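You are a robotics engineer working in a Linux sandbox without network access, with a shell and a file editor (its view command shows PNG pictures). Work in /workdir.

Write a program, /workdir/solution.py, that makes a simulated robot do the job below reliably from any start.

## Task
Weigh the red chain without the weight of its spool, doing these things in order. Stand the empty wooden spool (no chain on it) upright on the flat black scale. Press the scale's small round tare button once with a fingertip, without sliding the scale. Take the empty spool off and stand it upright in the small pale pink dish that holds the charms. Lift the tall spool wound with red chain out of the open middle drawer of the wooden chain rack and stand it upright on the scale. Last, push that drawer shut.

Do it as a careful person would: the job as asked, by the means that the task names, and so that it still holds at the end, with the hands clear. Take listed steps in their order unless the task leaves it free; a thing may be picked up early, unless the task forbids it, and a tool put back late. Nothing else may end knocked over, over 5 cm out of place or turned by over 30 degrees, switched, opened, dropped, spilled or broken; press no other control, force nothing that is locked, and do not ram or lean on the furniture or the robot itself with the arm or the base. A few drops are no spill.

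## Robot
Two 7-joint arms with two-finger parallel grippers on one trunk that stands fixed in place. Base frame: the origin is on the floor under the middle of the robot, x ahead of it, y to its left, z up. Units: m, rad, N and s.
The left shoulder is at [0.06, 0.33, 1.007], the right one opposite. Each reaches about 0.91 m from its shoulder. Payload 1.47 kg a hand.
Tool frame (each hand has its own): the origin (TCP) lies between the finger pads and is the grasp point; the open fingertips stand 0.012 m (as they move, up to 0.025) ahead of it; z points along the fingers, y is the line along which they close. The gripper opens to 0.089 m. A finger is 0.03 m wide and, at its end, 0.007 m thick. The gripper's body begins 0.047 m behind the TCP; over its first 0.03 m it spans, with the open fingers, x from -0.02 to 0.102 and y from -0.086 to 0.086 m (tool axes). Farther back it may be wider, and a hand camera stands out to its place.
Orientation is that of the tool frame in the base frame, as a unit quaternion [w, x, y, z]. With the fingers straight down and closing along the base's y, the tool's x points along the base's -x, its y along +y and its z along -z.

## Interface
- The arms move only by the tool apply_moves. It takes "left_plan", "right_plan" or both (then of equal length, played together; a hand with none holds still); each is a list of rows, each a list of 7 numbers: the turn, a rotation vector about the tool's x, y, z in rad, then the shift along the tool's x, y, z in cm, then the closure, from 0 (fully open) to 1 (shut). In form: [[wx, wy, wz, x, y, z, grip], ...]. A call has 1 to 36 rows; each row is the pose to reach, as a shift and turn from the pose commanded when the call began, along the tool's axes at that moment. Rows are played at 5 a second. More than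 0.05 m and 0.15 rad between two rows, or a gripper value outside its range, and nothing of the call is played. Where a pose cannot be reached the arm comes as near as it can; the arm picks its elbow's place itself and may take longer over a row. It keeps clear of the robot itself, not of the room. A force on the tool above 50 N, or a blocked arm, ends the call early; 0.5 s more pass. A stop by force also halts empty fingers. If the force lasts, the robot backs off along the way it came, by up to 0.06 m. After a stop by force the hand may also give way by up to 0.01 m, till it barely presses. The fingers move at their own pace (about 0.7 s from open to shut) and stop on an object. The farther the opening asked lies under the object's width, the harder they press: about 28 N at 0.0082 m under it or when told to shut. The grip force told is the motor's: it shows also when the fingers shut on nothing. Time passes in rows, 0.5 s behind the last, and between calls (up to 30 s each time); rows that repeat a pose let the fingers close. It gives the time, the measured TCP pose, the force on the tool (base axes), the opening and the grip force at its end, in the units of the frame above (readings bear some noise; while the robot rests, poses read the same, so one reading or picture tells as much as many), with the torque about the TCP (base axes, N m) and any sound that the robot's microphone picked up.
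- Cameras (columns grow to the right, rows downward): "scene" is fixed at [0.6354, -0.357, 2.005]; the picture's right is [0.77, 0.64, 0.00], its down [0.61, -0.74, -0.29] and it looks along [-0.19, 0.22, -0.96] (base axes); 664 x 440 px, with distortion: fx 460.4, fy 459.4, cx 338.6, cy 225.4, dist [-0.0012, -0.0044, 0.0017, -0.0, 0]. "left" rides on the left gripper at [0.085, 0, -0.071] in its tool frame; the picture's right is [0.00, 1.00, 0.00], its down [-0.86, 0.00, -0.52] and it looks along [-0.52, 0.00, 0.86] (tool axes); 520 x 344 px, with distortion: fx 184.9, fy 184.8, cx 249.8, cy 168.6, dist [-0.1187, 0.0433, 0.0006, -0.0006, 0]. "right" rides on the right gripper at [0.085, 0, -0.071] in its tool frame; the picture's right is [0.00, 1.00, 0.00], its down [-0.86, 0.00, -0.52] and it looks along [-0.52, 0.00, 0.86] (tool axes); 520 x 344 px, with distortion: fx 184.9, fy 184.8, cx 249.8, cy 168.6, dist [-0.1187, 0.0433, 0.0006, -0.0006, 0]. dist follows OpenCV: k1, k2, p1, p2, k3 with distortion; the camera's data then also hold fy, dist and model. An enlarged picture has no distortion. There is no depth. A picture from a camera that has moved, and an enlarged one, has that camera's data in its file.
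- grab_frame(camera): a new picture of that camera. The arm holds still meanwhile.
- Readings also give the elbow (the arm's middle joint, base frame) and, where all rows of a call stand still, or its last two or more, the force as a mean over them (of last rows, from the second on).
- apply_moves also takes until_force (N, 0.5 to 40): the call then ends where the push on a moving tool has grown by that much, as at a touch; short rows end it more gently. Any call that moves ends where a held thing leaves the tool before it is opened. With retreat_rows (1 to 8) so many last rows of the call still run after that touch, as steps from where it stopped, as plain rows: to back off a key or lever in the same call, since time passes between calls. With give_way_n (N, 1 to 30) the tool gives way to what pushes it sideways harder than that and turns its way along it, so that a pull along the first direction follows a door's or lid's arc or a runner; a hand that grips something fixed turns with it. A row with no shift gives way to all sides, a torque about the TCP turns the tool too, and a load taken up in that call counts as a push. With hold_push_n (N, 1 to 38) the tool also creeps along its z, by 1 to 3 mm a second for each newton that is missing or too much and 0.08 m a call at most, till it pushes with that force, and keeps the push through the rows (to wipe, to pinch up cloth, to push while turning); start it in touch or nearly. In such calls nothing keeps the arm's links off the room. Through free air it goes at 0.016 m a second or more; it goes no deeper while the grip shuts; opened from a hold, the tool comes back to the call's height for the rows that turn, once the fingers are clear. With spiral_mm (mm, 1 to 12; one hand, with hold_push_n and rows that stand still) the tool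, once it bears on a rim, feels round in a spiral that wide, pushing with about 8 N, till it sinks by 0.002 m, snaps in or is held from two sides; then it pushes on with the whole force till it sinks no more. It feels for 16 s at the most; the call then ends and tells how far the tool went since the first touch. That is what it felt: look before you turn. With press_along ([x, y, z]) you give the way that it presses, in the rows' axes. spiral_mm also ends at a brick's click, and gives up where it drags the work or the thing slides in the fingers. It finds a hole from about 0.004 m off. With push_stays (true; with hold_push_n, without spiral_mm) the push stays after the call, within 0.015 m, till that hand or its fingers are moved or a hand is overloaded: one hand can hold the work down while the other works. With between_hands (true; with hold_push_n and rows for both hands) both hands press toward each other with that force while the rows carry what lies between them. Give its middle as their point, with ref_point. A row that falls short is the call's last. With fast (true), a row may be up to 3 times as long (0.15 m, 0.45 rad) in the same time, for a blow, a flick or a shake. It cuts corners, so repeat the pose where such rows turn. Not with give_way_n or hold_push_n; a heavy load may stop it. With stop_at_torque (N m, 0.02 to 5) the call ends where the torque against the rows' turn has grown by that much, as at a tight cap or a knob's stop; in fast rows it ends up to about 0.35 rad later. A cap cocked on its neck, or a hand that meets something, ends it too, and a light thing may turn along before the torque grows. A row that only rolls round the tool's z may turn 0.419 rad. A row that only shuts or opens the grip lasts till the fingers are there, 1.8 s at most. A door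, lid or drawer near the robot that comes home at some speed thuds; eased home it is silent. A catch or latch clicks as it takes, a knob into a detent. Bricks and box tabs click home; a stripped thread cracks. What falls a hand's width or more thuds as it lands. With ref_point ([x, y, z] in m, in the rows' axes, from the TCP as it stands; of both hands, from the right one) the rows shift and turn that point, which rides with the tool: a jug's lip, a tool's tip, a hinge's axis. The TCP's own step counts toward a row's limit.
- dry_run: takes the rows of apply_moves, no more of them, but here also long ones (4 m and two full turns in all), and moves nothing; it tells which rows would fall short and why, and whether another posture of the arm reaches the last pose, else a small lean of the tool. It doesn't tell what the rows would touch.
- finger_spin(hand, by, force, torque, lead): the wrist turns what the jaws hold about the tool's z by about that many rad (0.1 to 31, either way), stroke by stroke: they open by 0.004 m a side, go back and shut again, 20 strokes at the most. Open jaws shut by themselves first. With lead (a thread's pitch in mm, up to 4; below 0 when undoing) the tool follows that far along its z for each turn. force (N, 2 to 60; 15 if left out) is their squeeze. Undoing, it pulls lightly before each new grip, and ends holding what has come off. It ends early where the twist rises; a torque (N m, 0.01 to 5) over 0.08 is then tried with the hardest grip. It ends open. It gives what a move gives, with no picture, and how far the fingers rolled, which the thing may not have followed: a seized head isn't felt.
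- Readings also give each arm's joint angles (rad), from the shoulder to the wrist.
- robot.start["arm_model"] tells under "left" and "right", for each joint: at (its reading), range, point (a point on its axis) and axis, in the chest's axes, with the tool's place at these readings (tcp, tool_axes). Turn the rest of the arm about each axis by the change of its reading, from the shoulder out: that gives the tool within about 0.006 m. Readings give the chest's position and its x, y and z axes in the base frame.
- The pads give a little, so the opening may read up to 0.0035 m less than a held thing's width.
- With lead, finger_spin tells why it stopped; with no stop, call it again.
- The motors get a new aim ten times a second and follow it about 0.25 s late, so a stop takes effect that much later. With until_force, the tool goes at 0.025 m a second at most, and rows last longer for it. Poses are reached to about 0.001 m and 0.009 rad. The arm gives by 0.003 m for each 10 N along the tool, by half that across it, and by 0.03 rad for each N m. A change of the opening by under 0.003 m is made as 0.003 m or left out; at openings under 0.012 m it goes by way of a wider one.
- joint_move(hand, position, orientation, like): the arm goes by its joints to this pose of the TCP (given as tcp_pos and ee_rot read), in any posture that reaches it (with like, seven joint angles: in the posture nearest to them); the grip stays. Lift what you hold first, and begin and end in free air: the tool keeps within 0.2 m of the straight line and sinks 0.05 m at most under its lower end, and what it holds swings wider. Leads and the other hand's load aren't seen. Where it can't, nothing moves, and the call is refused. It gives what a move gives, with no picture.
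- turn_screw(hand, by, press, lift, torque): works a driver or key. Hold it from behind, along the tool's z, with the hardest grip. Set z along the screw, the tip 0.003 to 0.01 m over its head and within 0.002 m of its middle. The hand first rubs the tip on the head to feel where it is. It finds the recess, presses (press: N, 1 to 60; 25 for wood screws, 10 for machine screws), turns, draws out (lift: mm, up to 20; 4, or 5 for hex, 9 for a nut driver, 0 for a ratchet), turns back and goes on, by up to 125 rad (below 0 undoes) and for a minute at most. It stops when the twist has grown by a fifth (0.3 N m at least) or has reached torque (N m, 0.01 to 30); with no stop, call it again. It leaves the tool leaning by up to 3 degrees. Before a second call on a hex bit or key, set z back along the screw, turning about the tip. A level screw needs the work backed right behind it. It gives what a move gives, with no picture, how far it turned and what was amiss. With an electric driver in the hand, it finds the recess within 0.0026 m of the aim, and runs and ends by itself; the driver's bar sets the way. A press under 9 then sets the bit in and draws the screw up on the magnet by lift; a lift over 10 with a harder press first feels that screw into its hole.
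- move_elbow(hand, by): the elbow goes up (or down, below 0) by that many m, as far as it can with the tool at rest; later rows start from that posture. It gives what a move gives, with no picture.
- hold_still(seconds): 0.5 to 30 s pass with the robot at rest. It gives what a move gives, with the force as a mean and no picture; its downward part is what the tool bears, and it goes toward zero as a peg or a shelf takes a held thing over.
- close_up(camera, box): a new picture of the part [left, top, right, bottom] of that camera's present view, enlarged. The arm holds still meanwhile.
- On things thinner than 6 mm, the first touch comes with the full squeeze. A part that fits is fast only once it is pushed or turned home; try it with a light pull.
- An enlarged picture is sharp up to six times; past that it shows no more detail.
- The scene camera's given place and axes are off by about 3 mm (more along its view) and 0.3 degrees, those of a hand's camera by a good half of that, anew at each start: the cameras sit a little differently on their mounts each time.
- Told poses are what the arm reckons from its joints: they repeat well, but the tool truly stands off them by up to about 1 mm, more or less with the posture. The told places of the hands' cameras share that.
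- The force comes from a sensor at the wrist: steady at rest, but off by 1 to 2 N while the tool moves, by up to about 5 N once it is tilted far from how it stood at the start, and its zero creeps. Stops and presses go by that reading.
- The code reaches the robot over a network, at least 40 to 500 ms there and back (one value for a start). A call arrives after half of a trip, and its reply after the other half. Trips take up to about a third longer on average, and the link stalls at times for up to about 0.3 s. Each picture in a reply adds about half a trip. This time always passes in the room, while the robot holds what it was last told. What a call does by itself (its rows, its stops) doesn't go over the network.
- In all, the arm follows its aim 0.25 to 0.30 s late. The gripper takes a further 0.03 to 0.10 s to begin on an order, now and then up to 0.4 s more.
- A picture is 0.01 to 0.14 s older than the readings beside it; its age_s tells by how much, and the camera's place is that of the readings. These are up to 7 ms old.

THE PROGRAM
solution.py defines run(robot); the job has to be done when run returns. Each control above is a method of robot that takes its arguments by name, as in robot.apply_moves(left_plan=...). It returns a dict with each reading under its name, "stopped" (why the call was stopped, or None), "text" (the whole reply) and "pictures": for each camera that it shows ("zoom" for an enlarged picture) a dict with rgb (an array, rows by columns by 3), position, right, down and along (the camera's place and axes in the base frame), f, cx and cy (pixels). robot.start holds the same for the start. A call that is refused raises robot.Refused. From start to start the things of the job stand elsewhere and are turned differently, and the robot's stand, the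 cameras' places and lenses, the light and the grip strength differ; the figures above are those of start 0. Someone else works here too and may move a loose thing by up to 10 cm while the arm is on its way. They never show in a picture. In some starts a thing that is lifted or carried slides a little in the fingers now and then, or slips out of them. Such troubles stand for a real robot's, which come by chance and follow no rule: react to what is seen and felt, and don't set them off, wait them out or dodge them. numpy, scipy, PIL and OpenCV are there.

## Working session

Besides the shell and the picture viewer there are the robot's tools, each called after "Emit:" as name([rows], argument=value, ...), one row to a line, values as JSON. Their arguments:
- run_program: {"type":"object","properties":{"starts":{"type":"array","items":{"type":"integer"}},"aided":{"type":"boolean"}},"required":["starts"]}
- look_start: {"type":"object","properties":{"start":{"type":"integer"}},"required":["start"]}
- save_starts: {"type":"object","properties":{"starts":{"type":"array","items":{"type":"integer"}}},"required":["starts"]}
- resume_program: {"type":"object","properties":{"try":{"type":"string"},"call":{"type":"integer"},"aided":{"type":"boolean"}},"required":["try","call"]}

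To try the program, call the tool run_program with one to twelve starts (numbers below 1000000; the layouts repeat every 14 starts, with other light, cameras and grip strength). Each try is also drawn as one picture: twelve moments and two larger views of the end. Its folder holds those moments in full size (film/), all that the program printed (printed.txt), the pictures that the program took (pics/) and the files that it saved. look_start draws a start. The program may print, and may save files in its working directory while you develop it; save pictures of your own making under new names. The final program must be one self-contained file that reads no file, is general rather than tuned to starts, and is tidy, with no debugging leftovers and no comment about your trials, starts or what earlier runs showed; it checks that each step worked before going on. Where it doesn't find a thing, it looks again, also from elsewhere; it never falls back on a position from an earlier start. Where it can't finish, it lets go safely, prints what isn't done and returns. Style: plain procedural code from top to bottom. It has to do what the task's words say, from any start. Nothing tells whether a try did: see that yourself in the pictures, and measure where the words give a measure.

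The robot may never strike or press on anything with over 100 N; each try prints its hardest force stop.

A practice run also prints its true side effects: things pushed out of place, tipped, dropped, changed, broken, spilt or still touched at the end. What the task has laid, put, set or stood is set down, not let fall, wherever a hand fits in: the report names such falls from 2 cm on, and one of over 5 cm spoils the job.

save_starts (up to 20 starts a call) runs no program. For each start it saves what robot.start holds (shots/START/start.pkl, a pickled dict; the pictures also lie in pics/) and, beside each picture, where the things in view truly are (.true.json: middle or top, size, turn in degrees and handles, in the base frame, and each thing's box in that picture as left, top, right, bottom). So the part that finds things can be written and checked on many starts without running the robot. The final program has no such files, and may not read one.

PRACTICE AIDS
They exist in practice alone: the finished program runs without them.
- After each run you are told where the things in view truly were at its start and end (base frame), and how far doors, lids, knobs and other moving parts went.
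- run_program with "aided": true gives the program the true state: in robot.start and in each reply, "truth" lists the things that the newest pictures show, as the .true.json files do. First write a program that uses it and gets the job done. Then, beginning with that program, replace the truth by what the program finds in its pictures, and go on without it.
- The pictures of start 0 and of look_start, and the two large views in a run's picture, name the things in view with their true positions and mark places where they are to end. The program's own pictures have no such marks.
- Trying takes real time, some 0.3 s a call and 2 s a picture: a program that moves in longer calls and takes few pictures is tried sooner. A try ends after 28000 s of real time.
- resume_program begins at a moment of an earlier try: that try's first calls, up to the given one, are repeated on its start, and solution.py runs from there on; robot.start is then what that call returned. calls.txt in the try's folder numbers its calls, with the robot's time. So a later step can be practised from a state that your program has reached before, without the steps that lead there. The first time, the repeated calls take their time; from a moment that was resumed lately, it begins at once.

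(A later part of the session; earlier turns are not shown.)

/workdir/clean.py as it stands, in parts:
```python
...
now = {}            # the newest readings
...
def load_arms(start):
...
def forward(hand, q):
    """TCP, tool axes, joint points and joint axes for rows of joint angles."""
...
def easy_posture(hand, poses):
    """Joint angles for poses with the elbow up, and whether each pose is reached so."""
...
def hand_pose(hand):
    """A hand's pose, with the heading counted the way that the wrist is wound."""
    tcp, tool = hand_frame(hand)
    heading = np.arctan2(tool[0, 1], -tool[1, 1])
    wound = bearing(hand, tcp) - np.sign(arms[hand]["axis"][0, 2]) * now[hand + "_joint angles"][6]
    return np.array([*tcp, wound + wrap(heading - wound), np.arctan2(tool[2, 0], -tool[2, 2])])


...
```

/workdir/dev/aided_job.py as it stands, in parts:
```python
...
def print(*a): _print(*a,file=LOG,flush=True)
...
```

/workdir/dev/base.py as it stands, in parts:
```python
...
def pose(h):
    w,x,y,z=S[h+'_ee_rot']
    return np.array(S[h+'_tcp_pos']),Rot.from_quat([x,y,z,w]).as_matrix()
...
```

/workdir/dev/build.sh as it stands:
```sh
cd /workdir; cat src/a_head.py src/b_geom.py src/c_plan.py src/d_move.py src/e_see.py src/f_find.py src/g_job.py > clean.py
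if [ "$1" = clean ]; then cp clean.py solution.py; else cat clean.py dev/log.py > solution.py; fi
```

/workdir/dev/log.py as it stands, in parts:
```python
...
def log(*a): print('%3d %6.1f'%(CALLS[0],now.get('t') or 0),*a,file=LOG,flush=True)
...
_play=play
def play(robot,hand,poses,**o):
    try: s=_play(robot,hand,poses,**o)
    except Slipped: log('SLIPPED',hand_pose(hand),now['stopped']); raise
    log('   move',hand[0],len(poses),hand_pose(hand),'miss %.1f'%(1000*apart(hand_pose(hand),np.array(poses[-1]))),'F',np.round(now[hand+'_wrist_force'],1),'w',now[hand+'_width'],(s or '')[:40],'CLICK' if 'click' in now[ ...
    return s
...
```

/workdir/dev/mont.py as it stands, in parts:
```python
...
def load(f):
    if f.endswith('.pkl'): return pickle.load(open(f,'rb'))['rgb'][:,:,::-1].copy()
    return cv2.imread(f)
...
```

```bash
cd /workdir && sed -n '8,12p' runs/023_start212/calls.txt | cut -c1-300; ls runs/023_start212 | grep -v x_ ; cd tmp; cat > t3.py <<'EOF'
exec(open('/workdir/dev/vt.py').read())
np.set_printoptions(precision=2)
for run in ('022_start209','022_start210','023_start214'):
    s=int(run[-3:]); st=pickle.load(open(f'/workdir/shots/{s%14}/start.pkl','rb')); load_arms(st); last={}
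    print(run)
    for f in sorted(glob.glob(f'/workdir/runs/{run}/x_*.pkl')):
        p=pickle.load(open(f,'rb')); now.update(p['state'])
        for h in ('left',):
            q=np.array(now[h+'_joint angles'])
            if h in last and np.abs(q-last[h]).max()<0.15: continue
            last[h]=q; pose=hand_pose(h); e=easy_posture(h,pose[None])[0]
            print(' ',h[0],pose,'q',q,'easy',e[0],'elbow off %.2f'%np.linalg.norm(forward(h,e)[2][0,3]-forward(h,q[None])[2][0,3]))
EOF
OMP_NUM_THREADS=1 python3 t3.py
```

```text
8 17.2 s apply_moves
9 19.1 s apply_moves
10 23.7 s apply_moves
11 27.5 s apply_moves
12 31.2 s apply_moves
calls.txt
film
film.png
log.txt
pics
printed.txt
solution.py
022_start209
  l [ 0.32  0.04  1.29 -3.14  0.  ] q [ 0.76 -0.    0.08  1.04  0.    2.1  -2.3 ] easy [ 0.84 -0.   -0.    1.04  0.    2.1  -2.3 ] elbow off 0.00
  l [0.28 0.49 1.25 0.61 0.44] q [-0.61 -0.87 -0.    2.05 -0.    1.52  0.  ] easy [-0.61 -0.87 -0.    2.05  0.    1.52 -0.  ] elbow off 0.00
  l [0.53 0.1  1.25 0.   0.73] q [-0.49 -0.42  0.83  1.78  0.05  0.96  0.39] easy [ 0.54 -0.24  0.05  1.76 -0.44  1.03  0.71] elbow off 0.09
  l [ 0.58 -0.14  1.05 -0.01  0.52] q [ 0.28  0.68  0.92  1.21 -1.01  1.29  1.21] easy [ 0.86  0.51 -0.02  1.26 -0.42  1.05  0.98] elbow off 0.08
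  l [0.28 0.48 1.25 0.62 0.44] q [-0.4  -0.89 -0.08  2.06 -0.13  1.54  0.13] easy [-0.62 -0.88  0.    2.06 -0.    1.53  0.  ] elbow off 0.05
022_start210
  l [ 0.32  0.06  1.29 -3.14  0.  ] q [ 0.71 -0.04  0.1   1.09  0.01  2.09 -2.33] easy [ 0.82 -0.04  0.    1.09 -0.    2.09 -2.32] elbow off 0.00
  l [0.28 0.48 1.25 0.6  0.43] q [-0.61 -0.87 -0.    2.05  0.01  1.53 -0.01] easy [-0.61 -0.87 -0.    2.04  0.    1.53 -0.01] elbow off 0.00
  l [0.49 0.17 1.25 0.01 0.73] q [-0.37 -0.61  0.57  1.98  0.18  0.97  0.21] easy [ 0.41 -0.47  0.07  1.97 -0.35  1.01  0.58] elbow off 0.11
  l [ 0.61 -0.15  1.04 -0.34  0.52] q [ 0.16  0.76  1.01  1.22 -1.02  1.11  0.86] easy [ 0.78  0.54 -0.03  1.27 -0.26  0.86  0.55] elbow off 0.10
  l [ 0.63 -0.15  1.07 -0.34  0.52] q [ 0.28  0.8   0.95  1.   -0.98  1.2   0.76] easy [ 0.77  0.63 -0.02  1.06 -0.23  0.99  0.5 ] elbow off 0.08
  l [0.28 0.48 1.25 0.61 0.44] q [-0.51 -0.88 -0.04  2.05 -0.06  1.52  0.07] easy [-0.61 -0.87  0.    2.05 -0.    1.52  0.  ] elbow off 0.02
023_start214
  l [ 0.22  0.23  1.34 -3.14  0.  ] q [ 0.97 -0.45 -0.17  1.23 -0.11  2.36 -2.4 ] easy [ 0.55 -0.44 -0.    1.23  0.    2.35 -2.59] elbow off 0.04
  l [ 0.7  -0.06  1.04 -0.81  0.52] q [ 0.5   0.61  0.02  1.17  0.19  0.87 -0.39] easy [ 0.49  0.61  0.02  1.17  0.18  0.87 -0.39] elbow off 0.00
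  l [0.57 0.3  1.03 0.7  0.52] q [ 0.64 -0.13 -0.42  2.12 -0.6   0.9   1.24] easy [ 0.13 -0.12  0.07  2.13 -0.53  0.86  1.19] elbow off 0.02
  l [0.47 0.32 1.05 1.11 0.87] q [ 0.53 -0.33 -0.07  2.34 -0.94  1.31  1.92] easy [ 0.12 -0.35  0.29  2.35 -0.84  1.21  1.85] elbow off 0.04
  l [0.58 0.31 1.06 0.78 0.53] q [ 0.47 -0.09 -0.26  2.   -0.56  1.    1.25] easy [ 0.14 -0.09  0.06  2.01 -0.53  0.98  1.23] elbow off 0.01
  l [0.6  0.04 1.03 0.26 0.53] q [ 0.65  0.19 -0.06  1.77 -0.49  0.88  1.12] easy [ 0.6   0.19 -0.    1.76 -0.51  0.89  1.13] elbow off 0.00
  l [0.3  0.46 1.25 0.79 0.73] q [ 0.33 -1.08 -0.13  2.21 -0.72  1.57  0.87] easy [-0.49 -1.08  0.09  2.27 -0.17  1.27  0.36] elbow off 0.20
  l [0.57 0.3  1.04 0.7  0.35] q [ 0.51 -0.09 -0.35  2.   -0.35  1.01  1.02] easy [ 0.11 -0.08  0.04  2.01 -0.31  1.    0.99] elbow off 0.01
  l [0.28 0.49 1.25 0.6  0.17] q [ 0.43 -0.79 -0.41  1.78 -0.43  1.93  0.53] easy [-0.61 -0.64 -0.    1.82  0.    1.79 -0.01] elbow off 0.18
```

```bash
cd /workdir && python3 - <<'EOF'
s=open('dev/log.py').read()
if 'MOVES' not in s:
    s=s.replace("""def play(robot,hand,poses,**o):
    try: s=_play(robot,hand,poses,**o)
""","""MOVES=[]
def play(robot,hand,poses,**o):
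    q0,t0=list(now[hand+'_joint angles']),now['t']
    try:
        s=_play(robot,hand,poses,**o)
        MOVES.append((hand,q0,np.array(poses),list(now[hand+'_joint angles']),now['t']-t0,s,o)); pickle.dump((arms,MOVES),open('moves.pkl','wb'))
""")
    open('dev/log.py','w').write(s)
EOF
sh dev/build.sh
```

```text
(no output)
```

Emit:
run_program(starts=[223,224,225,228,231,232])

```text
start 223: the program ran to its end; ended at 230 s after 117 calls; force stops 0; side effects: none; picture: runs/030_start223/film.png
truly, at the start (base frame, m): empty spool middle [0.463, -0.441, 0.962], turned 137.0 degrees; bench scale pan top [0.743, -0.172, 0.958], turned -16.0 degrees; bench scale tare button middle [0.767, -0.287, 0.959], slid to -0.0 (shut 0.0, open 0.002); charm dish top [0.688, -0.408, 0.944], turned -97.0 degrees; red enamel chain spool middle [0.646, 0.102, 1.109], turned -90.0 degrees; middle chain drawer middle [0.621, 0.159, 1.106], slid to 0.125 (shut 0.0, open 0.125); bench scale middle [0.738, -0.189, 0.949], turned -16.0 degrees; green bead chain middle [0.579, 0.055, 1.123]; blue enamel chain middle [0.579, 0.075, 1.124]; red enamel chain middle [0.58, 0.095, 1.125]; rainbow enamel chain middle [0.58, 0.115, 1.127]; green enamel chain middle [0.58, 0.154, 1.126]; gold figaro chain middle [0.58, 0.173, 1.125]; gold rolo chain middle [0.579, 0.193, 1.124]; gold wheat chain middle [0.58, 0.215, 1.127]; gold ring chain middle [0.58, 0.253, 1.125]
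truly, at the end (base frame, m): empty spool middle [0.688, -0.406, 0.968], turned 100.0 degrees; bench scale pan top [0.743, -0.172, 0.958], turned -16.0 degrees; bench scale tare button middle [0.767, -0.287, 0.959], slid to -0.0 (shut 0.0, open 0.002); charm dish top [0.688, -0.408, 0.944], turned -97.0 degrees; red enamel chain spool middle [0.743, -0.172, 0.987], turned -108.0 degrees; middle chain drawer middle [0.746, 0.159, 1.106], slid to -0.0 (shut 0.0, open 0.125); bench scale middle [0.738, -0.189, 0.949], turned -16.0 degrees; posy of silk roses middle [0.663, 0.501, 1.121], turned -90.0 degrees; white glass pot middle [0.647, 0.5, 1.072], turned -90.0 degrees
truly, parts that move: bench scale tare button slides from 0 (shut) to 2 (open) mm: -0 at the start, -0 to -0 on the way, -0 at the end; middle chain drawer slides from 0 (shut) to 125 (open) mm: 125 at the start, -0 to 125 on the way, -0 at the end; bottom chain drawer slides from 0 (shut) to 125 (open) mm: 0 at the start, 0 to 0 on the way, 0 at the end
Done.

start 224: the program ran to its end; ended at 208 s after 100 calls; force stops 0; side effects: none; picture: runs/030_start224/film.png
truly, at the start (base frame, m): empty spool middle [0.477, -0.414, 0.962], turned -57.0 degrees; bench scale pan top [0.685, -0.162, 0.958], turned 91.0 degrees; bench scale tare button middle [0.788, -0.106, 0.959], slid to -0.0 (shut 0.0, open 0.002); charm dish top [0.701, -0.33, 0.944], turned 63.0 degrees; red enamel chain spool middle [0.596, 0.152, 1.109], turned -90.0 degrees; middle chain drawer middle [0.571, 0.209, 1.106], slid to 0.125 (shut 0.0, open 0.125); bench scale middle [0.703, -0.162, 0.949], turned 91.0 degrees; green bead chain middle [0.529, 0.105, 1.123]; blue enamel chain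 middle [0.529, 0.125, 1.124]; red enamel chain middle [0.53, 0.145, 1.125]; rainbow enamel chain middle [0.53, 0.165, 1.127]; green enamel chain middle [0.53, 0.204, 1.126]; gold figaro chain middle [0.53, 0.223, 1.125]; gold rolo chain middle [0.529, 0.243, 1.124]; gold wheat chain middle [0.53, 0.265, 1.127]; gold ring chain middle [0.53, 0.304, 1.125]
truly, at the end (base frame, m): empty spool middle [0.701, -0.332, 0.968], turned 24.0 degrees; bench scale pan top [0.685, -0.162, 0.958], turned 91.0 degrees; bench scale tare button middle [0.788, -0.106, 0.959], slid to -0.0 (shut 0.0, open 0.002); charm dish top [0.701, -0.33, 0.944], turned 63.0 degrees; red enamel chain spool middle [0.66, -0.164, 0.987], turned -110.0 degrees; middle chain drawer middle [0.696, 0.209, 1.106], slid to -0.0 (shut 0.0, open 0.125); bench scale middle [0.703, -0.162, 0.949], turned 91.0 degrees
truly, parts that move: bench scale tare button slides from 0 (shut) to 2 (open) mm: -0 at the start, -0 to -0 on the way, -0 at the end; middle chain drawer slides from 0 (shut) to 125 (open) mm: 125 at the start, -0 to 125 on the way, -0 at the end
Done.

start 225: the program ran to its end; ended at 263 s after 142 calls; force stops 0; side effects: none; picture: runs/030_start225/film.png
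truly, at the start (base frame, m): empty spool middle [0.486, -0.643, 0.962], turned -53.0 degrees; bench scale pan top [0.774, -0.361, 0.958], turned -29.0 degrees; bench scale tare button middle [0.772, -0.479, 0.959], slid to -0.0 (shut 0.0, open 0.002); charm dish top [0.61, -0.653, 0.944], turned -94.0 degrees; red enamel chain spool middle [0.646, 0.052, 1.109], turned -90.0 degrees; middle chain drawer middle [0.621, 0.109, 1.106], slid to 0.125 (shut 0.0, open 0.125); bench scale middle [0.765, -0.377, 0.949], turned -29.0 degrees; pink bead chain middle [0.579, -0.014, 1.124]; green bead chain middle [0.579, 0.005, 1.123]; blue enamel chain middle [0.579, 0.025, 1.124]; red enamel chain middle [0.58, 0.045, 1.125]; rainbow enamel chain middle [0.58, 0.065, 1.127]; green enamel chain middle [0.58, 0.104, 1.126]; gold figaro chain middle [0.58, 0.123, 1.125]; gold rolo chain middle [0.579, 0.143, 1.124]; green enamel chain spool middle [0.646, 0.121, 1.102], turned -90.0 degrees
truly, at the end (base frame, m): empty spool middle [0.61, -0.65, 0.968], turned -6.0 degrees; bench scale pan top [0.774, -0.361, 0.958], turned -29.0 degrees; bench scale tare button middle [0.772, -0.479, 0.959], slid to -0.0 (shut 0.0, open 0.002); charm dish top [0.61, -0.653, 0.944], turned -94.0 degrees; red enamel chain spool middle [0.773, -0.359, 0.987], turned -98.0 degrees; middle chain drawer middle [0.746, 0.109, 1.106], slid to 0.0 (shut 0.0, open 0.125); bench scale middle [0.765, -0.377, 0.949], turned -29.0 degrees; posy of silk roses middle [0.663, 0.451, 1.121], turned -90.0 degrees; white glass pot middle [0.647, 0.45, 1.072], turned -90.0 degrees
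truly, parts that move: bench scale tare button slides from 0 (shut) to 2 (open) mm: -0 at the start, -0 to -0 on the way, -0 at the end; middle chain drawer slides from 0 (shut) to 125 (open) mm: 125 at the start, -0 to 125 on the way, 0 at the end; bottom chain drawer slides from 0 (shut) to 125 (open) mm: 0 at the start, 0 to 0 on the way, 0 at the end
Done.

start 228: the program ran to its end; ended at 203 s after 115 calls; force stops 0; side effects: none; picture: runs/030_start228/film.png
truly, at the start (base frame, m): empty spool middle [0.712, -0.081, 0.962], turned -15.0 degrees; bench scale pan top [0.6, 0.328, 0.958], turned -132.0 degrees; bench scale tare button middle [0.486, 0.356, 0.959], slid to -0.0 (shut 0.0, open 0.002); charm dish top [0.637, 0.053, 0.944], turned 133.0 degrees; red enamel chain spool middle [0.385, 0.529, 1.109], turned -45.0 degrees; middle chain drawer middle [0.326, 0.552, 1.106], slid to 0.125 (shut 0.0, open 0.125); bench scale middle [0.587, 0.34, 0.949], turned -132.0 degrees; green bead chain middle [0.37, 0.449, 1.123]; blue enamel chain middle [0.356, 0.463, 1.124]; red enamel chain middle [0.343, 0.477, 1.125]; rainbow enamel chain middle [0.329, 0.491, 1.127]; gold paperclip chain middle [0.314, 0.506, 1.127]; green enamel chain middle [0.301, 0.519, 1.126]; gold figaro chain middle [0.287, 0.532, 1.125]; gold rolo chain middle [0.273, 0.546, 1.124]; gold wheat chain middle [0.258, 0.562, 1.127]
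truly, at the end (base frame, m): empty spool middle [0.638, 0.052, 0.968], turned 19.0 degrees; bench scale pan top [0.6, 0.328, 0.958], turned -132.0 degrees; bench scale tare button middle [0.486, 0.356, 0.959], slid to -0.0 (shut 0.0, open 0.002); charm dish top [0.637, 0.053, 0.944], turned 133.0 degrees; red enamel chain spool middle [0.602, 0.327, 0.987], turned -51.0 degrees; middle chain drawer middle [0.415, 0.64, 1.106], slid to -0.0 (shut 0.0, open 0.125); bench scale middle [0.587, 0.34, 0.949], turned -132.0 degrees; gold heart chain middle [0.412, 0.633, 1.244]; gold disc chain middle [0.425, 0.62, 1.248]; long oval chain middle [0.438, 0.607, 1.245]; gold twist chain middle [0.398, 0.648, 1.246]; chunky paperclip chain middle [0.454, 0.592, 1.248]; green enamel chain middle [0.39, 0.607, 1.126]; double paperclip chain middle [0.383, 0.662, 1.246]; gold figaro chain middle [0.376, 0.621, 1.125]; double gold cable chain middle [0.368, 0.674, 1.232]
truly, parts that move: bench scale tare button slides from 0 (shut) to 2 (open) mm: -0 at the start, -0 to -0 on the way, -0 at the end; middle chain drawer slides from 0 (shut) to 125 (open) mm: 125 at the start, -0 to 125 on the way, -0 at the end; bottom chain drawer slides from 0 (shut) to 125 (open) mm: 0 at the start, 0 to 0 on the way, 0 at the end
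Done.

start 231: the program ran to its end; ended at 313 s after 143 calls; force stops 0; side effects: none; picture: runs/030_start231/film.png
truly, at the start (base frame, m): empty spool middle [0.481, -0.198, 0.962], turned -154.0 degrees; bench scale pan top [0.783, 0.088, 0.958], turned -81.0 degrees; bench scale tare button middle [0.689, 0.017, 0.959], slid to -0.0 (shut 0.0, open 0.002); charm dish top [0.67, -0.17, 0.944], turned -115.0 degrees; red enamel chain spool middle [0.596, 0.352, 1.109], turned -90.0 degrees; middle chain drawer middle [0.571, 0.409, 1.106], slid to 0.125 (shut 0.0, open 0.125); bench scale middle [0.765, 0.085, 0.949], turned -81.0 degrees; green bead chain middle [0.529, 0.305, 1.123]; blue enamel chain middle [0.529, 0.325, 1.124]; red enamel chain middle [0.53, 0.345, 1.125]; rainbow enamel chain middle [0.53, 0.365, 1.127]; green enamel chain middle [0.53, 0.404, 1.126]; gold figaro chain middle [0.53, 0.423, 1.125]; gold rolo chain middle [0.53, 0.443, 1.124]; gold wheat chain middle [0.53, 0.465, 1.127]; pink bead chain spool middle [0.63, 0.297, 1.102], turned -90.0 degrees
truly, at the end (base frame, m): empty spool middle [0.672, -0.17, 0.968], turned -52.0 degrees; bench scale pan top [0.783, 0.088, 0.958], turned -81.0 degrees; bench scale tare button middle [0.689, 0.017, 0.959], slid to -0.0 (shut 0.0, open 0.002); charm dish top [0.67, -0.17, 0.944], turned -115.0 degrees; red enamel chain spool middle [0.595, 0.335, 1.109], turned -133.0 degrees; middle chain drawer middle [0.571, 0.409, 1.106], slid to 0.1248 (shut 0.0, open 0.125); bench scale middle [0.765, 0.085, 0.949], turned -81.0 degrees; gold cable chain middle [0.53, 0.483, 1.126]; gold wheat chain middle [0.53, 0.465, 1.127]; gold ring chain middle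 [0.53, 0.503, 1.125]; gold bar chain middle [0.53, 0.522, 1.124]; gold rolo chain middle [0.53, 0.443, 1.124]; fine gold chain middle [0.53, 0.544, 1.124]; gold figaro chain middle [0.53, 0.423, 1.125]; double gold curb chain middle [0.531, 0.564, 1.128]; green enamel chain middle [0.53, 0.404, 1.126]
truly, parts that move: bench scale tare button slides from 0 (shut) to 2 (open) mm: -0 at the start, -0 to -0 on the way, -0 at the end; middle chain drawer slides from 0 (shut) to 125 (open) mm: 125 at the start, 124.8 to 125 on the way, 124.8 at the end; bottom chain drawer slides from 0 (shut) to 125 (open) mm: 0 at the start, 0 to 0 on the way, 0 at the end
Stopped: the red spool won't stand where it should. Not done: stand the red spool on the scale, shut the drawer, check the spools.

start 232: the program ran to its end; ended at 193 s after 101 calls; force stops 0; side effects: none; picture: runs/030_start232/film.png
truly, at the start (base frame, m): empty spool middle [0.754, 0.056, 0.962], turned -143.0 degrees; bench scale pan top [0.599, 0.388, 0.958], turned 49.0 degrees; bench scale tare button middle [0.714, 0.361, 0.959], slid to -0.0 (shut 0.0, open 0.002); charm dish top [0.862, 0.339, 0.944], turned 51.0 degrees; red enamel chain spool middle [0.42, 0.565, 1.109], turned -45.0 degrees; middle chain drawer middle [0.362, 0.587, 1.106], slid to 0.125 (shut 0.0, open 0.125); bench scale middle [0.613, 0.376, 0.949], turned 49.0 degrees; green bead chain middle [0.405, 0.484, 1.123]; red enamel chain middle [0.378, 0.512, 1.125]; rainbow enamel chain middle [0.364, 0.527, 1.127]; green enamel chain middle [0.337, 0.554, 1.126]; gold figaro chain middle [0.323, 0.568, 1.125]; gold rolo chain middle [0.308, 0.582, 1.124]; gold wheat chain middle [0.293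, 0.597, 1.127]; gold cable chain middle [0.28, 0.61, 1.126]; gold ring chain middle [0.266, 0.625, 1.125]
truly, at the end (base frame, m): empty spool middle [0.861, 0.343, 0.968], turned -57.0 degrees; bench scale pan top [0.599, 0.388, 0.958], turned 49.0 degrees; bench scale tare button middle [0.714, 0.361, 0.959], slid to -0.0 (shut 0.0, open 0.002); charm dish top [0.862, 0.339, 0.944], turned 51.0 degrees; red enamel chain spool middle [0.599, 0.387, 0.987], turned -44.0 degrees; middle chain drawer middle [0.45, 0.675, 1.106], slid to -0.0 (shut 0.0, open 0.125); bench scale middle [0.613, 0.376, 0.949], turned 49.0 degrees; gold figaro chain middle [0.411, 0.656, 1.125]; gold disc chain middle [0.461, 0.656, 1.248]; long oval chain middle [0.474, 0.642, 1.245]; red enamel chain middle [0.466, 0.601, 1.125]; chunky paperclip chain middle [0.49, 0.627, 1.248]; gold wheat chain middle [0.382, 0.686, 1.127]; green bead chain middle [0.494, 0.573, 1.123]; rose gold oval chain middle [0.517, 0.6, 1.249]; rose gold heart chain middle [0.546, 0.572, 1.251]
truly, parts that move: bench scale tare button slides from 0 (shut) to 2 (open) mm: -0 at the start, -0 to -0 on the way, -0 at the end; middle chain drawer slides from 0 (shut) to 125 (open) mm: 125 at the start, -0 to 125 on the way, -0 at the end; top chain drawer slides from 0 (shut) to 125 (open) mm: 0 at the start, 0 to 0 on the way, 0 at the end
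Done.
```

```bash
cd /workdir; ls; wc -l src/*.py; ls runs | tail -20; cat runs/030_start231/log.txt | cut -c1-220 | tail -120
```

```text
clean.py
dev
old
pics
runs
shots
solution.py
src
start0
tmp
   89 src/a_head.py
  151 src/b_geom.py
  162 src/c_plan.py
   98 src/d_move.py
  177 src/e_see.py
  308 src/f_find.py
  412 src/g_job.py
 1397 total
023_start200
023_start212
023_start213
023_start214
023_start215
023_start216
023_start217
023_start218
023_start219
023_start220
023_start221
023_start222
029_start200
029_start201
030_start223
030_start224
030_start225
030_start228
030_start231
030_start232
 68  120.1       fit left 27 profile 0.35 0.30
 69  120.1 SEE left red True pics 26-28 [0.595 0.352 1.102 0.    0.   ]   
 69  120.1 plan_grip ['red', 'scale'] ('left', array([0.597, 0.352, 1.131, 0.004, 0.349]), 0.039, np.float64(0.65)) 0.1s
 70  122.6 plan_route ['left'] True 0.5s
 71  124.6    move l 4 [0.478 0.351 1.253 0.005 0.73 ] miss 1.1 F [-0.5 -0.7 -0.1] w 0.0396   
 73  124.6       fit left 30 face 0.90 0.31
 73  124.6       fit left 30 profile 0.37 0.32
 73  124.6 SEE left red True pics 29-30 [0.594 0.352 1.102 0.    0.   ] shift 1  
 73  124.6 plan_grip ['red', 'scale'] ('left', array([0.597, 0.352, 1.131, 0.004, 0.349]), 0.039, np.float64(0.65)) 0.1s
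 74  124.6       fit left 31 drawer 0.80 0.66 0.55
 75  134.6    move l 21 [0.597 0.352 1.153 0.004 0.354] miss 1.1 F [-0.4 -0.1  0.2] w 0.0396   
 76  137.0    move l 9 [0.597 0.352 1.131 0.006 0.342] miss 1.6 F [-0.4 -0.2  0.1] w 0.0396   
 78  140.2    move l 5 [0.596 0.352 1.153 0.004 0.352] miss 1.0 F [-0.1 -0.4 -0.6] w 0.0266   
 79  142.4 SLIPPED [0.591 0.305 1.208 0.007 0.561] stopped in row 9 (left hand): the held thing left the tool; the commanded pose is now the measured one
 80  146.5    move l 17 [0.591 0.117 1.208 0.007 0.561] miss 1.5 F [-0.5 -0.3 -0.1] w 0.0   
 83  149.1       fit scene 33 face 0.90 0.77 0.76
 83  149.1       fit scene 33 profile 0.39 0.35 0.34
 84  149.1       fit scene 34 face 0.88 0.32
 84  149.1       fit scene 34 profile 0.39 0.27
 84  149.1 SEE scene red True pics 32-34 [0.591 0.339 1.102 0.    0.   ] shift 34 unsure 
 84  149.1 plan_grip ['red', 'scale'] ('left', array([ 0.593,  0.339,  1.131, -0.004,  0.349]), 0.039, np.float64(0.72)) 0.1s
 85  151.7 plan_route ['left'] True 0.5s
 86  155.0    move l 11 [ 0.474  0.34   1.253 -0.01   0.732] miss 1.7 F [-0.2 -0.5 -0.2] w 0.0389   
 88  155.0       fit left 36 face 0.90 0.27
 88  155.0       fit left 36 profile 0.34 0.30
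 89  155.0 likeness [] 0.66392964 0.0s
 89  155.0 SEE left red True pics 35-37 [0.593 0.335 1.102 0.    0.   ] shift 4  
 89  155.0 plan_grip ['red', 'scale'] ('left', array([ 0.595,  0.335,  1.131, -0.004,  0.349]), 0.039, np.float64(0.66)) 0.1s
 91  155.0       fit left 39 face 0.90 0.23
 91  155.0       fit left 39 profile 0.36 0.33
 91  155.0 SEE left red True pics 38-39 [0.593 0.335 1.102 0.    0.   ] shift 0  
 91  155.0 plan_grip ['red', 'scale'] ('left', array([ 0.595,  0.335,  1.131, -0.004,  0.349]), 0.039, np.float64(0.66)) 0.1s
 92  155.0       fit left 40 drawer 0.82 0.70 0.68
 93  165.9    move l 21 [ 0.595  0.336  1.153 -0.002  0.352] miss 1.1 F [ 0.1 -0.3  0.1] w 0.0389   
 94  168.0    move l 9 [ 0.595  0.336  1.143 -0.003  0.356] miss 12.6 F [-0.6  0.   0.9] w 0.0389 stopped in row 7 (left hand): the force   
 95  172.9    move l 21 [ 0.477  0.335  1.255 -0.003  0.721] miss 3.6 F [-0.7 -0.3 -0.7] w 0.0389   
 95  172.9 pick ['red', 'scale'] False 23.2s
 95  172.9 plan_grip ['red', 'scale'] ('left', array([ 0.595,  0.335,  1.131, -0.004,  0.349]), 0.039, np.float64(0.66)) 0.1s
 97  172.9       fit left 42 face 0.92 0.30
 97  172.9       fit left 42 profile 0.36 0.29
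 97  172.9 SEE left red True pics 41-42 [0.593 0.335 1.102 0.    0.   ] shift 0  
 97  172.9 plan_grip ['red', 'scale'] ('left', array([ 0.595,  0.335,  1.131, -0.004,  0.349]), 0.039, np.float64(0.66)) 0.1s
 98  172.9       fit left 43 drawer 0.80 0.70 0.67
 99  183.3    move l 21 [ 0.595  0.335  1.154 -0.005  0.352] miss 1.1 F [-0.2  0.1 -0.4] w 0.0389   
100  185.3    move l 9 [ 0.595  0.335  1.143 -0.005  0.35 ] miss 11.7 F [-0.8 -0.4  0.4] w 0.0389 stopped in row 7 (left hand): the force   
101  190.2    move l 21 [ 0.476  0.335  1.254 -0.002  0.73 ] miss 1.2 F [-0.4 -0.7 -0.1] w 0.0389   
101  190.2 pick ['red', 'scale'] False 16.5s
101  190.2 plan_grip ['red', 'scale'] ('left', array([ 0.595,  0.335,  1.131, -0.005,  0.349]), 0.039, np.float64(0.66)) 0.1s
103  190.2       fit left 45 face 0.89 0.27
103  190.2       fit left 45 profile 0.44 0.31
103  190.2 SEE left red True pics 44-45 [0.593 0.335 1.102 0.    0.   ] shift 0  
103  190.2 plan_grip ['red', 'scale'] ('left', array([ 0.595,  0.335,  1.131, -0.005,  0.349]), 0.039, np.float64(0.66)) 0.1s
104  190.2       fit left 46 drawer 0.82 0.72 0.66
105  200.3    move l 21 [ 0.595  0.335  1.154 -0.003  0.352] miss 1.2 F [-0.4  0.   0. ] w 0.0389   
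106  202.3    move l 9 [ 0.595  0.335  1.142 -0.005  0.35 ] miss 11.3 F [-1.3  0.2  1. ] w 0.0389 stopped in row 7 (left hand): the force   
107  207.2    move l 21 [ 0.476  0.335  1.253 -0.004  0.73 ] miss 1.3 F [-0.4 -0.5 -0.3] w 0.0389   
107  207.2 pick ['red', 'scale'] False 15.8s
107  207.2 plan_grip ['red', 'scale'] ('left', array([ 0.595,  0.335,  1.131, -0.003,  0.349]), 0.039, np.float64(0.66)) 0.1s
109  207.2       fit left 48 face 0.90 0.26
109  207.2       fit left 48 profile 0.43 0.33
109  207.2 SEE left red True pics 47-48 [0.593 0.335 1.102 0.    0.   ] shift 1  
109  207.2 plan_grip ['red', 'scale'] ('left', array([ 0.596,  0.335,  1.131, -0.003,  0.349]), 0.039, np.float64(0.66)) 0.1s
110  207.2       fit left 49 drawer 0.82 0.73 0.65
111  217.3    move l 21 [ 0.596  0.334  1.153 -0.004  0.348] miss 1.3 F [-0.5 -0.2  0. ] w 0.0389   
112  219.4    move l 9 [ 0.596  0.335  1.143 -0.003  0.352] miss 11.8 F [-0.9 -0.3  0.6] w 0.0389 stopped in row 7 (left hand): the force   
113  224.3    move l 21 [ 0.476  0.335  1.253 -0.     0.732] miss 0.8 F [-0.6 -0.4 -0.5] w 0.0389   
113  224.3 pick ['red', 'scale'] False 17.6s
113  224.3 plan_grip ['red', 'scale'] ('left', array([ 0.596,  0.335,  1.131, -0.004,  0.349]), 0.039, np.float64(0.66)) 0.1s
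115  224.3       fit left 51 face 0.91 0.26
115  224.3       fit left 51 profile 0.40 0.29
115  224.3 SEE left red True pics 50-51 [0.593 0.335 1.102 0.    0.   ] shift 0  
115  224.3 plan_grip ['red', 'scale'] ('left', array([ 0.595,  0.335,  1.131, -0.004,  0.349]), 0.039, np.float64(0.66)) 0.1s
116  224.3       fit left 52 drawer 0.82 0.75 0.69
117  234.4    move l 21 [ 0.595  0.336  1.154 -0.005  0.356] miss 1.8 F [-0.1 -0.4 -0.1] w 0.0389   
118  236.4    move l 9 [ 0.595  0.335  1.143 -0.006  0.346] miss 12.3 F [-1.1  0.1  0.7] w 0.0389 stopped in row 7 (left hand): the force   
119  241.3    move l 21 [ 0.476  0.335  1.253 -0.004  0.732] miss 1.3 F [-0.3 -0.8  0. ] w 0.0389   
119  241.3 pick ['red', 'scale'] False 15.7s
119  241.3 plan_grip ['red', 'scale'] ('left', array([ 0.595,  0.335,  1.131, -0.005,  0.349]), 0.039, np.float64(0.66)) 0.1s
121  241.3       fit left 54 face 0.92 0.27
121  241.3       fit left 54 profile 0.37 0.26
121  241.3 SEE left red True pics 53-54 [0.593 0.335 1.102 0.    0.   ] shift 0  
121  241.3 plan_grip ['red', 'scale'] ('left', array([ 0.595,  0.335,  1.131, -0.005,  0.349]), 0.039, np.float64(0.66)) 0.1s
122  241.3       fit left 55 drawer 0.82 0.68 0.65
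123  251.5    move l 21 [ 0.595  0.335  1.155 -0.003  0.352] miss 2.1 F [-0.2 -0.3 -0.2] w 0.0389   
124  253.5    move l 9 [ 0.596  0.335  1.143 -0.004  0.352] miss 12.2 F [-0.7  0.1  0.7] w 0.0389 stopped in row 7 (left hand): the force   
125  258.4    move l 21 [ 0.476  0.336  1.254 -0.005  0.732] miss 0.8 F [-0.4 -0.6 -0.2] w 0.0389   
125  258.4 pick ['red', 'scale'] False 16.1s
125  258.4 plan_grip ['red', 'scale'] ('left', array([ 0.595,  0.335,  1.131, -0.004,  0.349]), 0.039, np.float64(0.66)) 0.1s
127  258.4       fit left 57 face 0.91 0.26
127  258.4       fit left 57 profile 0.31 0.30
127  258.4 SEE left red True pics 56-57 [0.593 0.335 1.102 0.    0.   ] shift 0  
127  258.4 plan_grip ['red', 'scale'] ('left', array([ 0.595,  0.335,  1.131, -0.004,  0.349]), 0.039, np.float64(0.66)) 0.1s
128  258.4       fit left 58 drawer 0.81 0.72 0.67
129  268.6    move l 21 [ 0.594  0.335  1.153 -0.01   0.344] miss 2.4 F [ 0.  -0.1  0.2] w 0.0389   
130  270.6    move l 9 [ 0.595  0.335  1.142 -0.002  0.35 ] miss 11.5 F [-0.7  0.   0.3] w 0.0389 stopped in row 7 (left hand): the force   
131  275.5    move l 21 [ 0.476  0.335  1.253 -0.003  0.732] miss 1.0 F [-0.2 -0.5 -0.1] w 0.0389   
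131  275.5 pick ['red', 'scale'] False 16.0s
131  275.5 plan_grip ['red', 'scale'] ('left', array([ 0.595,  0.335,  1.131, -0.004,  0.349]), 0.039, np.float64(0.66)) 0.1s
133  275.5       fit left 60 face 0.92 0.28
133  275.5       fit left 60 profile 0.43 0.29
133  275.5 SEE left red True pics 59-60 [0.593 0.335 1.102 0.    0.   ] shift 0  
133  275.5 plan_grip ['red', 'scale'] ('left', array([ 0.595,  0.335,  1.131, -0.004,  0.349]), 0.039, np.float64(0.66)) 0.1s
134  275.5       fit left 61 drawer 0.83 0.71 0.66
135  285.7    move l 21 [ 0.595  0.336  1.154 -0.005  0.352] miss 1.2 F [-0.4  0.1 -0.2] w 0.0389   
136  287.7    move l 9 [ 0.595  0.335  1.143 -0.006  0.35 ] miss 12.0 F [-1.3  0.   0.7] w 0.0389 stopped in row 7 (left hand): the force   
137  292.6    move l 21 [0.476 0.335 1.253 0.    0.728] miss 2.4 F [-0.3 -0.5 -0.2] w 0.0389   
137  292.6 pick ['red', 'scale'] False 16.5s
137  292.6 plan_grip ['red', 'scale'] ('left', array([ 0.595,  0.335,  1.131, -0.005,  0.349]), 0.039, np.float64(0.66)) 0.1s
139  292.6       fit left 63 face 0.90 0.26
139  292.6       fit left 63 profile 0.31 0.29
139  292.6 SEE left red True pics 62-63 [0.593 0.335 1.102 0.    0.   ] shift 0  
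139  292.6 plan_grip ['red', 'scale'] ('left', array([ 0.595,  0.335,  1.131, -0.005,  0.349]), 0.039, np.float64(0.66)) 0.1s
140  292.6       fit left 64 drawer 0.82 0.70 0.67
141  302.8    move l 21 [ 0.596  0.335  1.155 -0.009  0.354] miss 2.9 F [-0.3 -0.3 -0.2] w 0.0389   
142  304.9    move l 9 [ 0.595  0.335  1.143 -0.005  0.356] miss 12.7 F [-0.4  0.3  0.5] w 0.0389 stopped in row 7 (left hand): the force   
143  309.8    move l 21 [ 0.477  0.336  1.254 -0.006  0.726] miss 2.8 F [-0.2 -0.8 -0.2] w 0.0389   
143  309.8 pick ['red', 'scale'] False 16.4s
143  309.8 plan_route ['left'] True 0.5s
144  313.0    move l 10 [0.28  0.484 1.247 0.61  0.175] miss 1.4 F [ 0.4 -0.1 -0.2] w 0.0389   
144  313.0 END {'rack': array([ 0.595,  0.203,  0.94 , -0.004,  0.   ]), 'drawer': array([ 0.595,  0.203,  0.94 , -0.004,  0.   ]), 'scale': array([0.765, 0.085, 0.958, 4.871, 0.   ]), 'dish': array([ 0.67 , -0.169,  0.9
```

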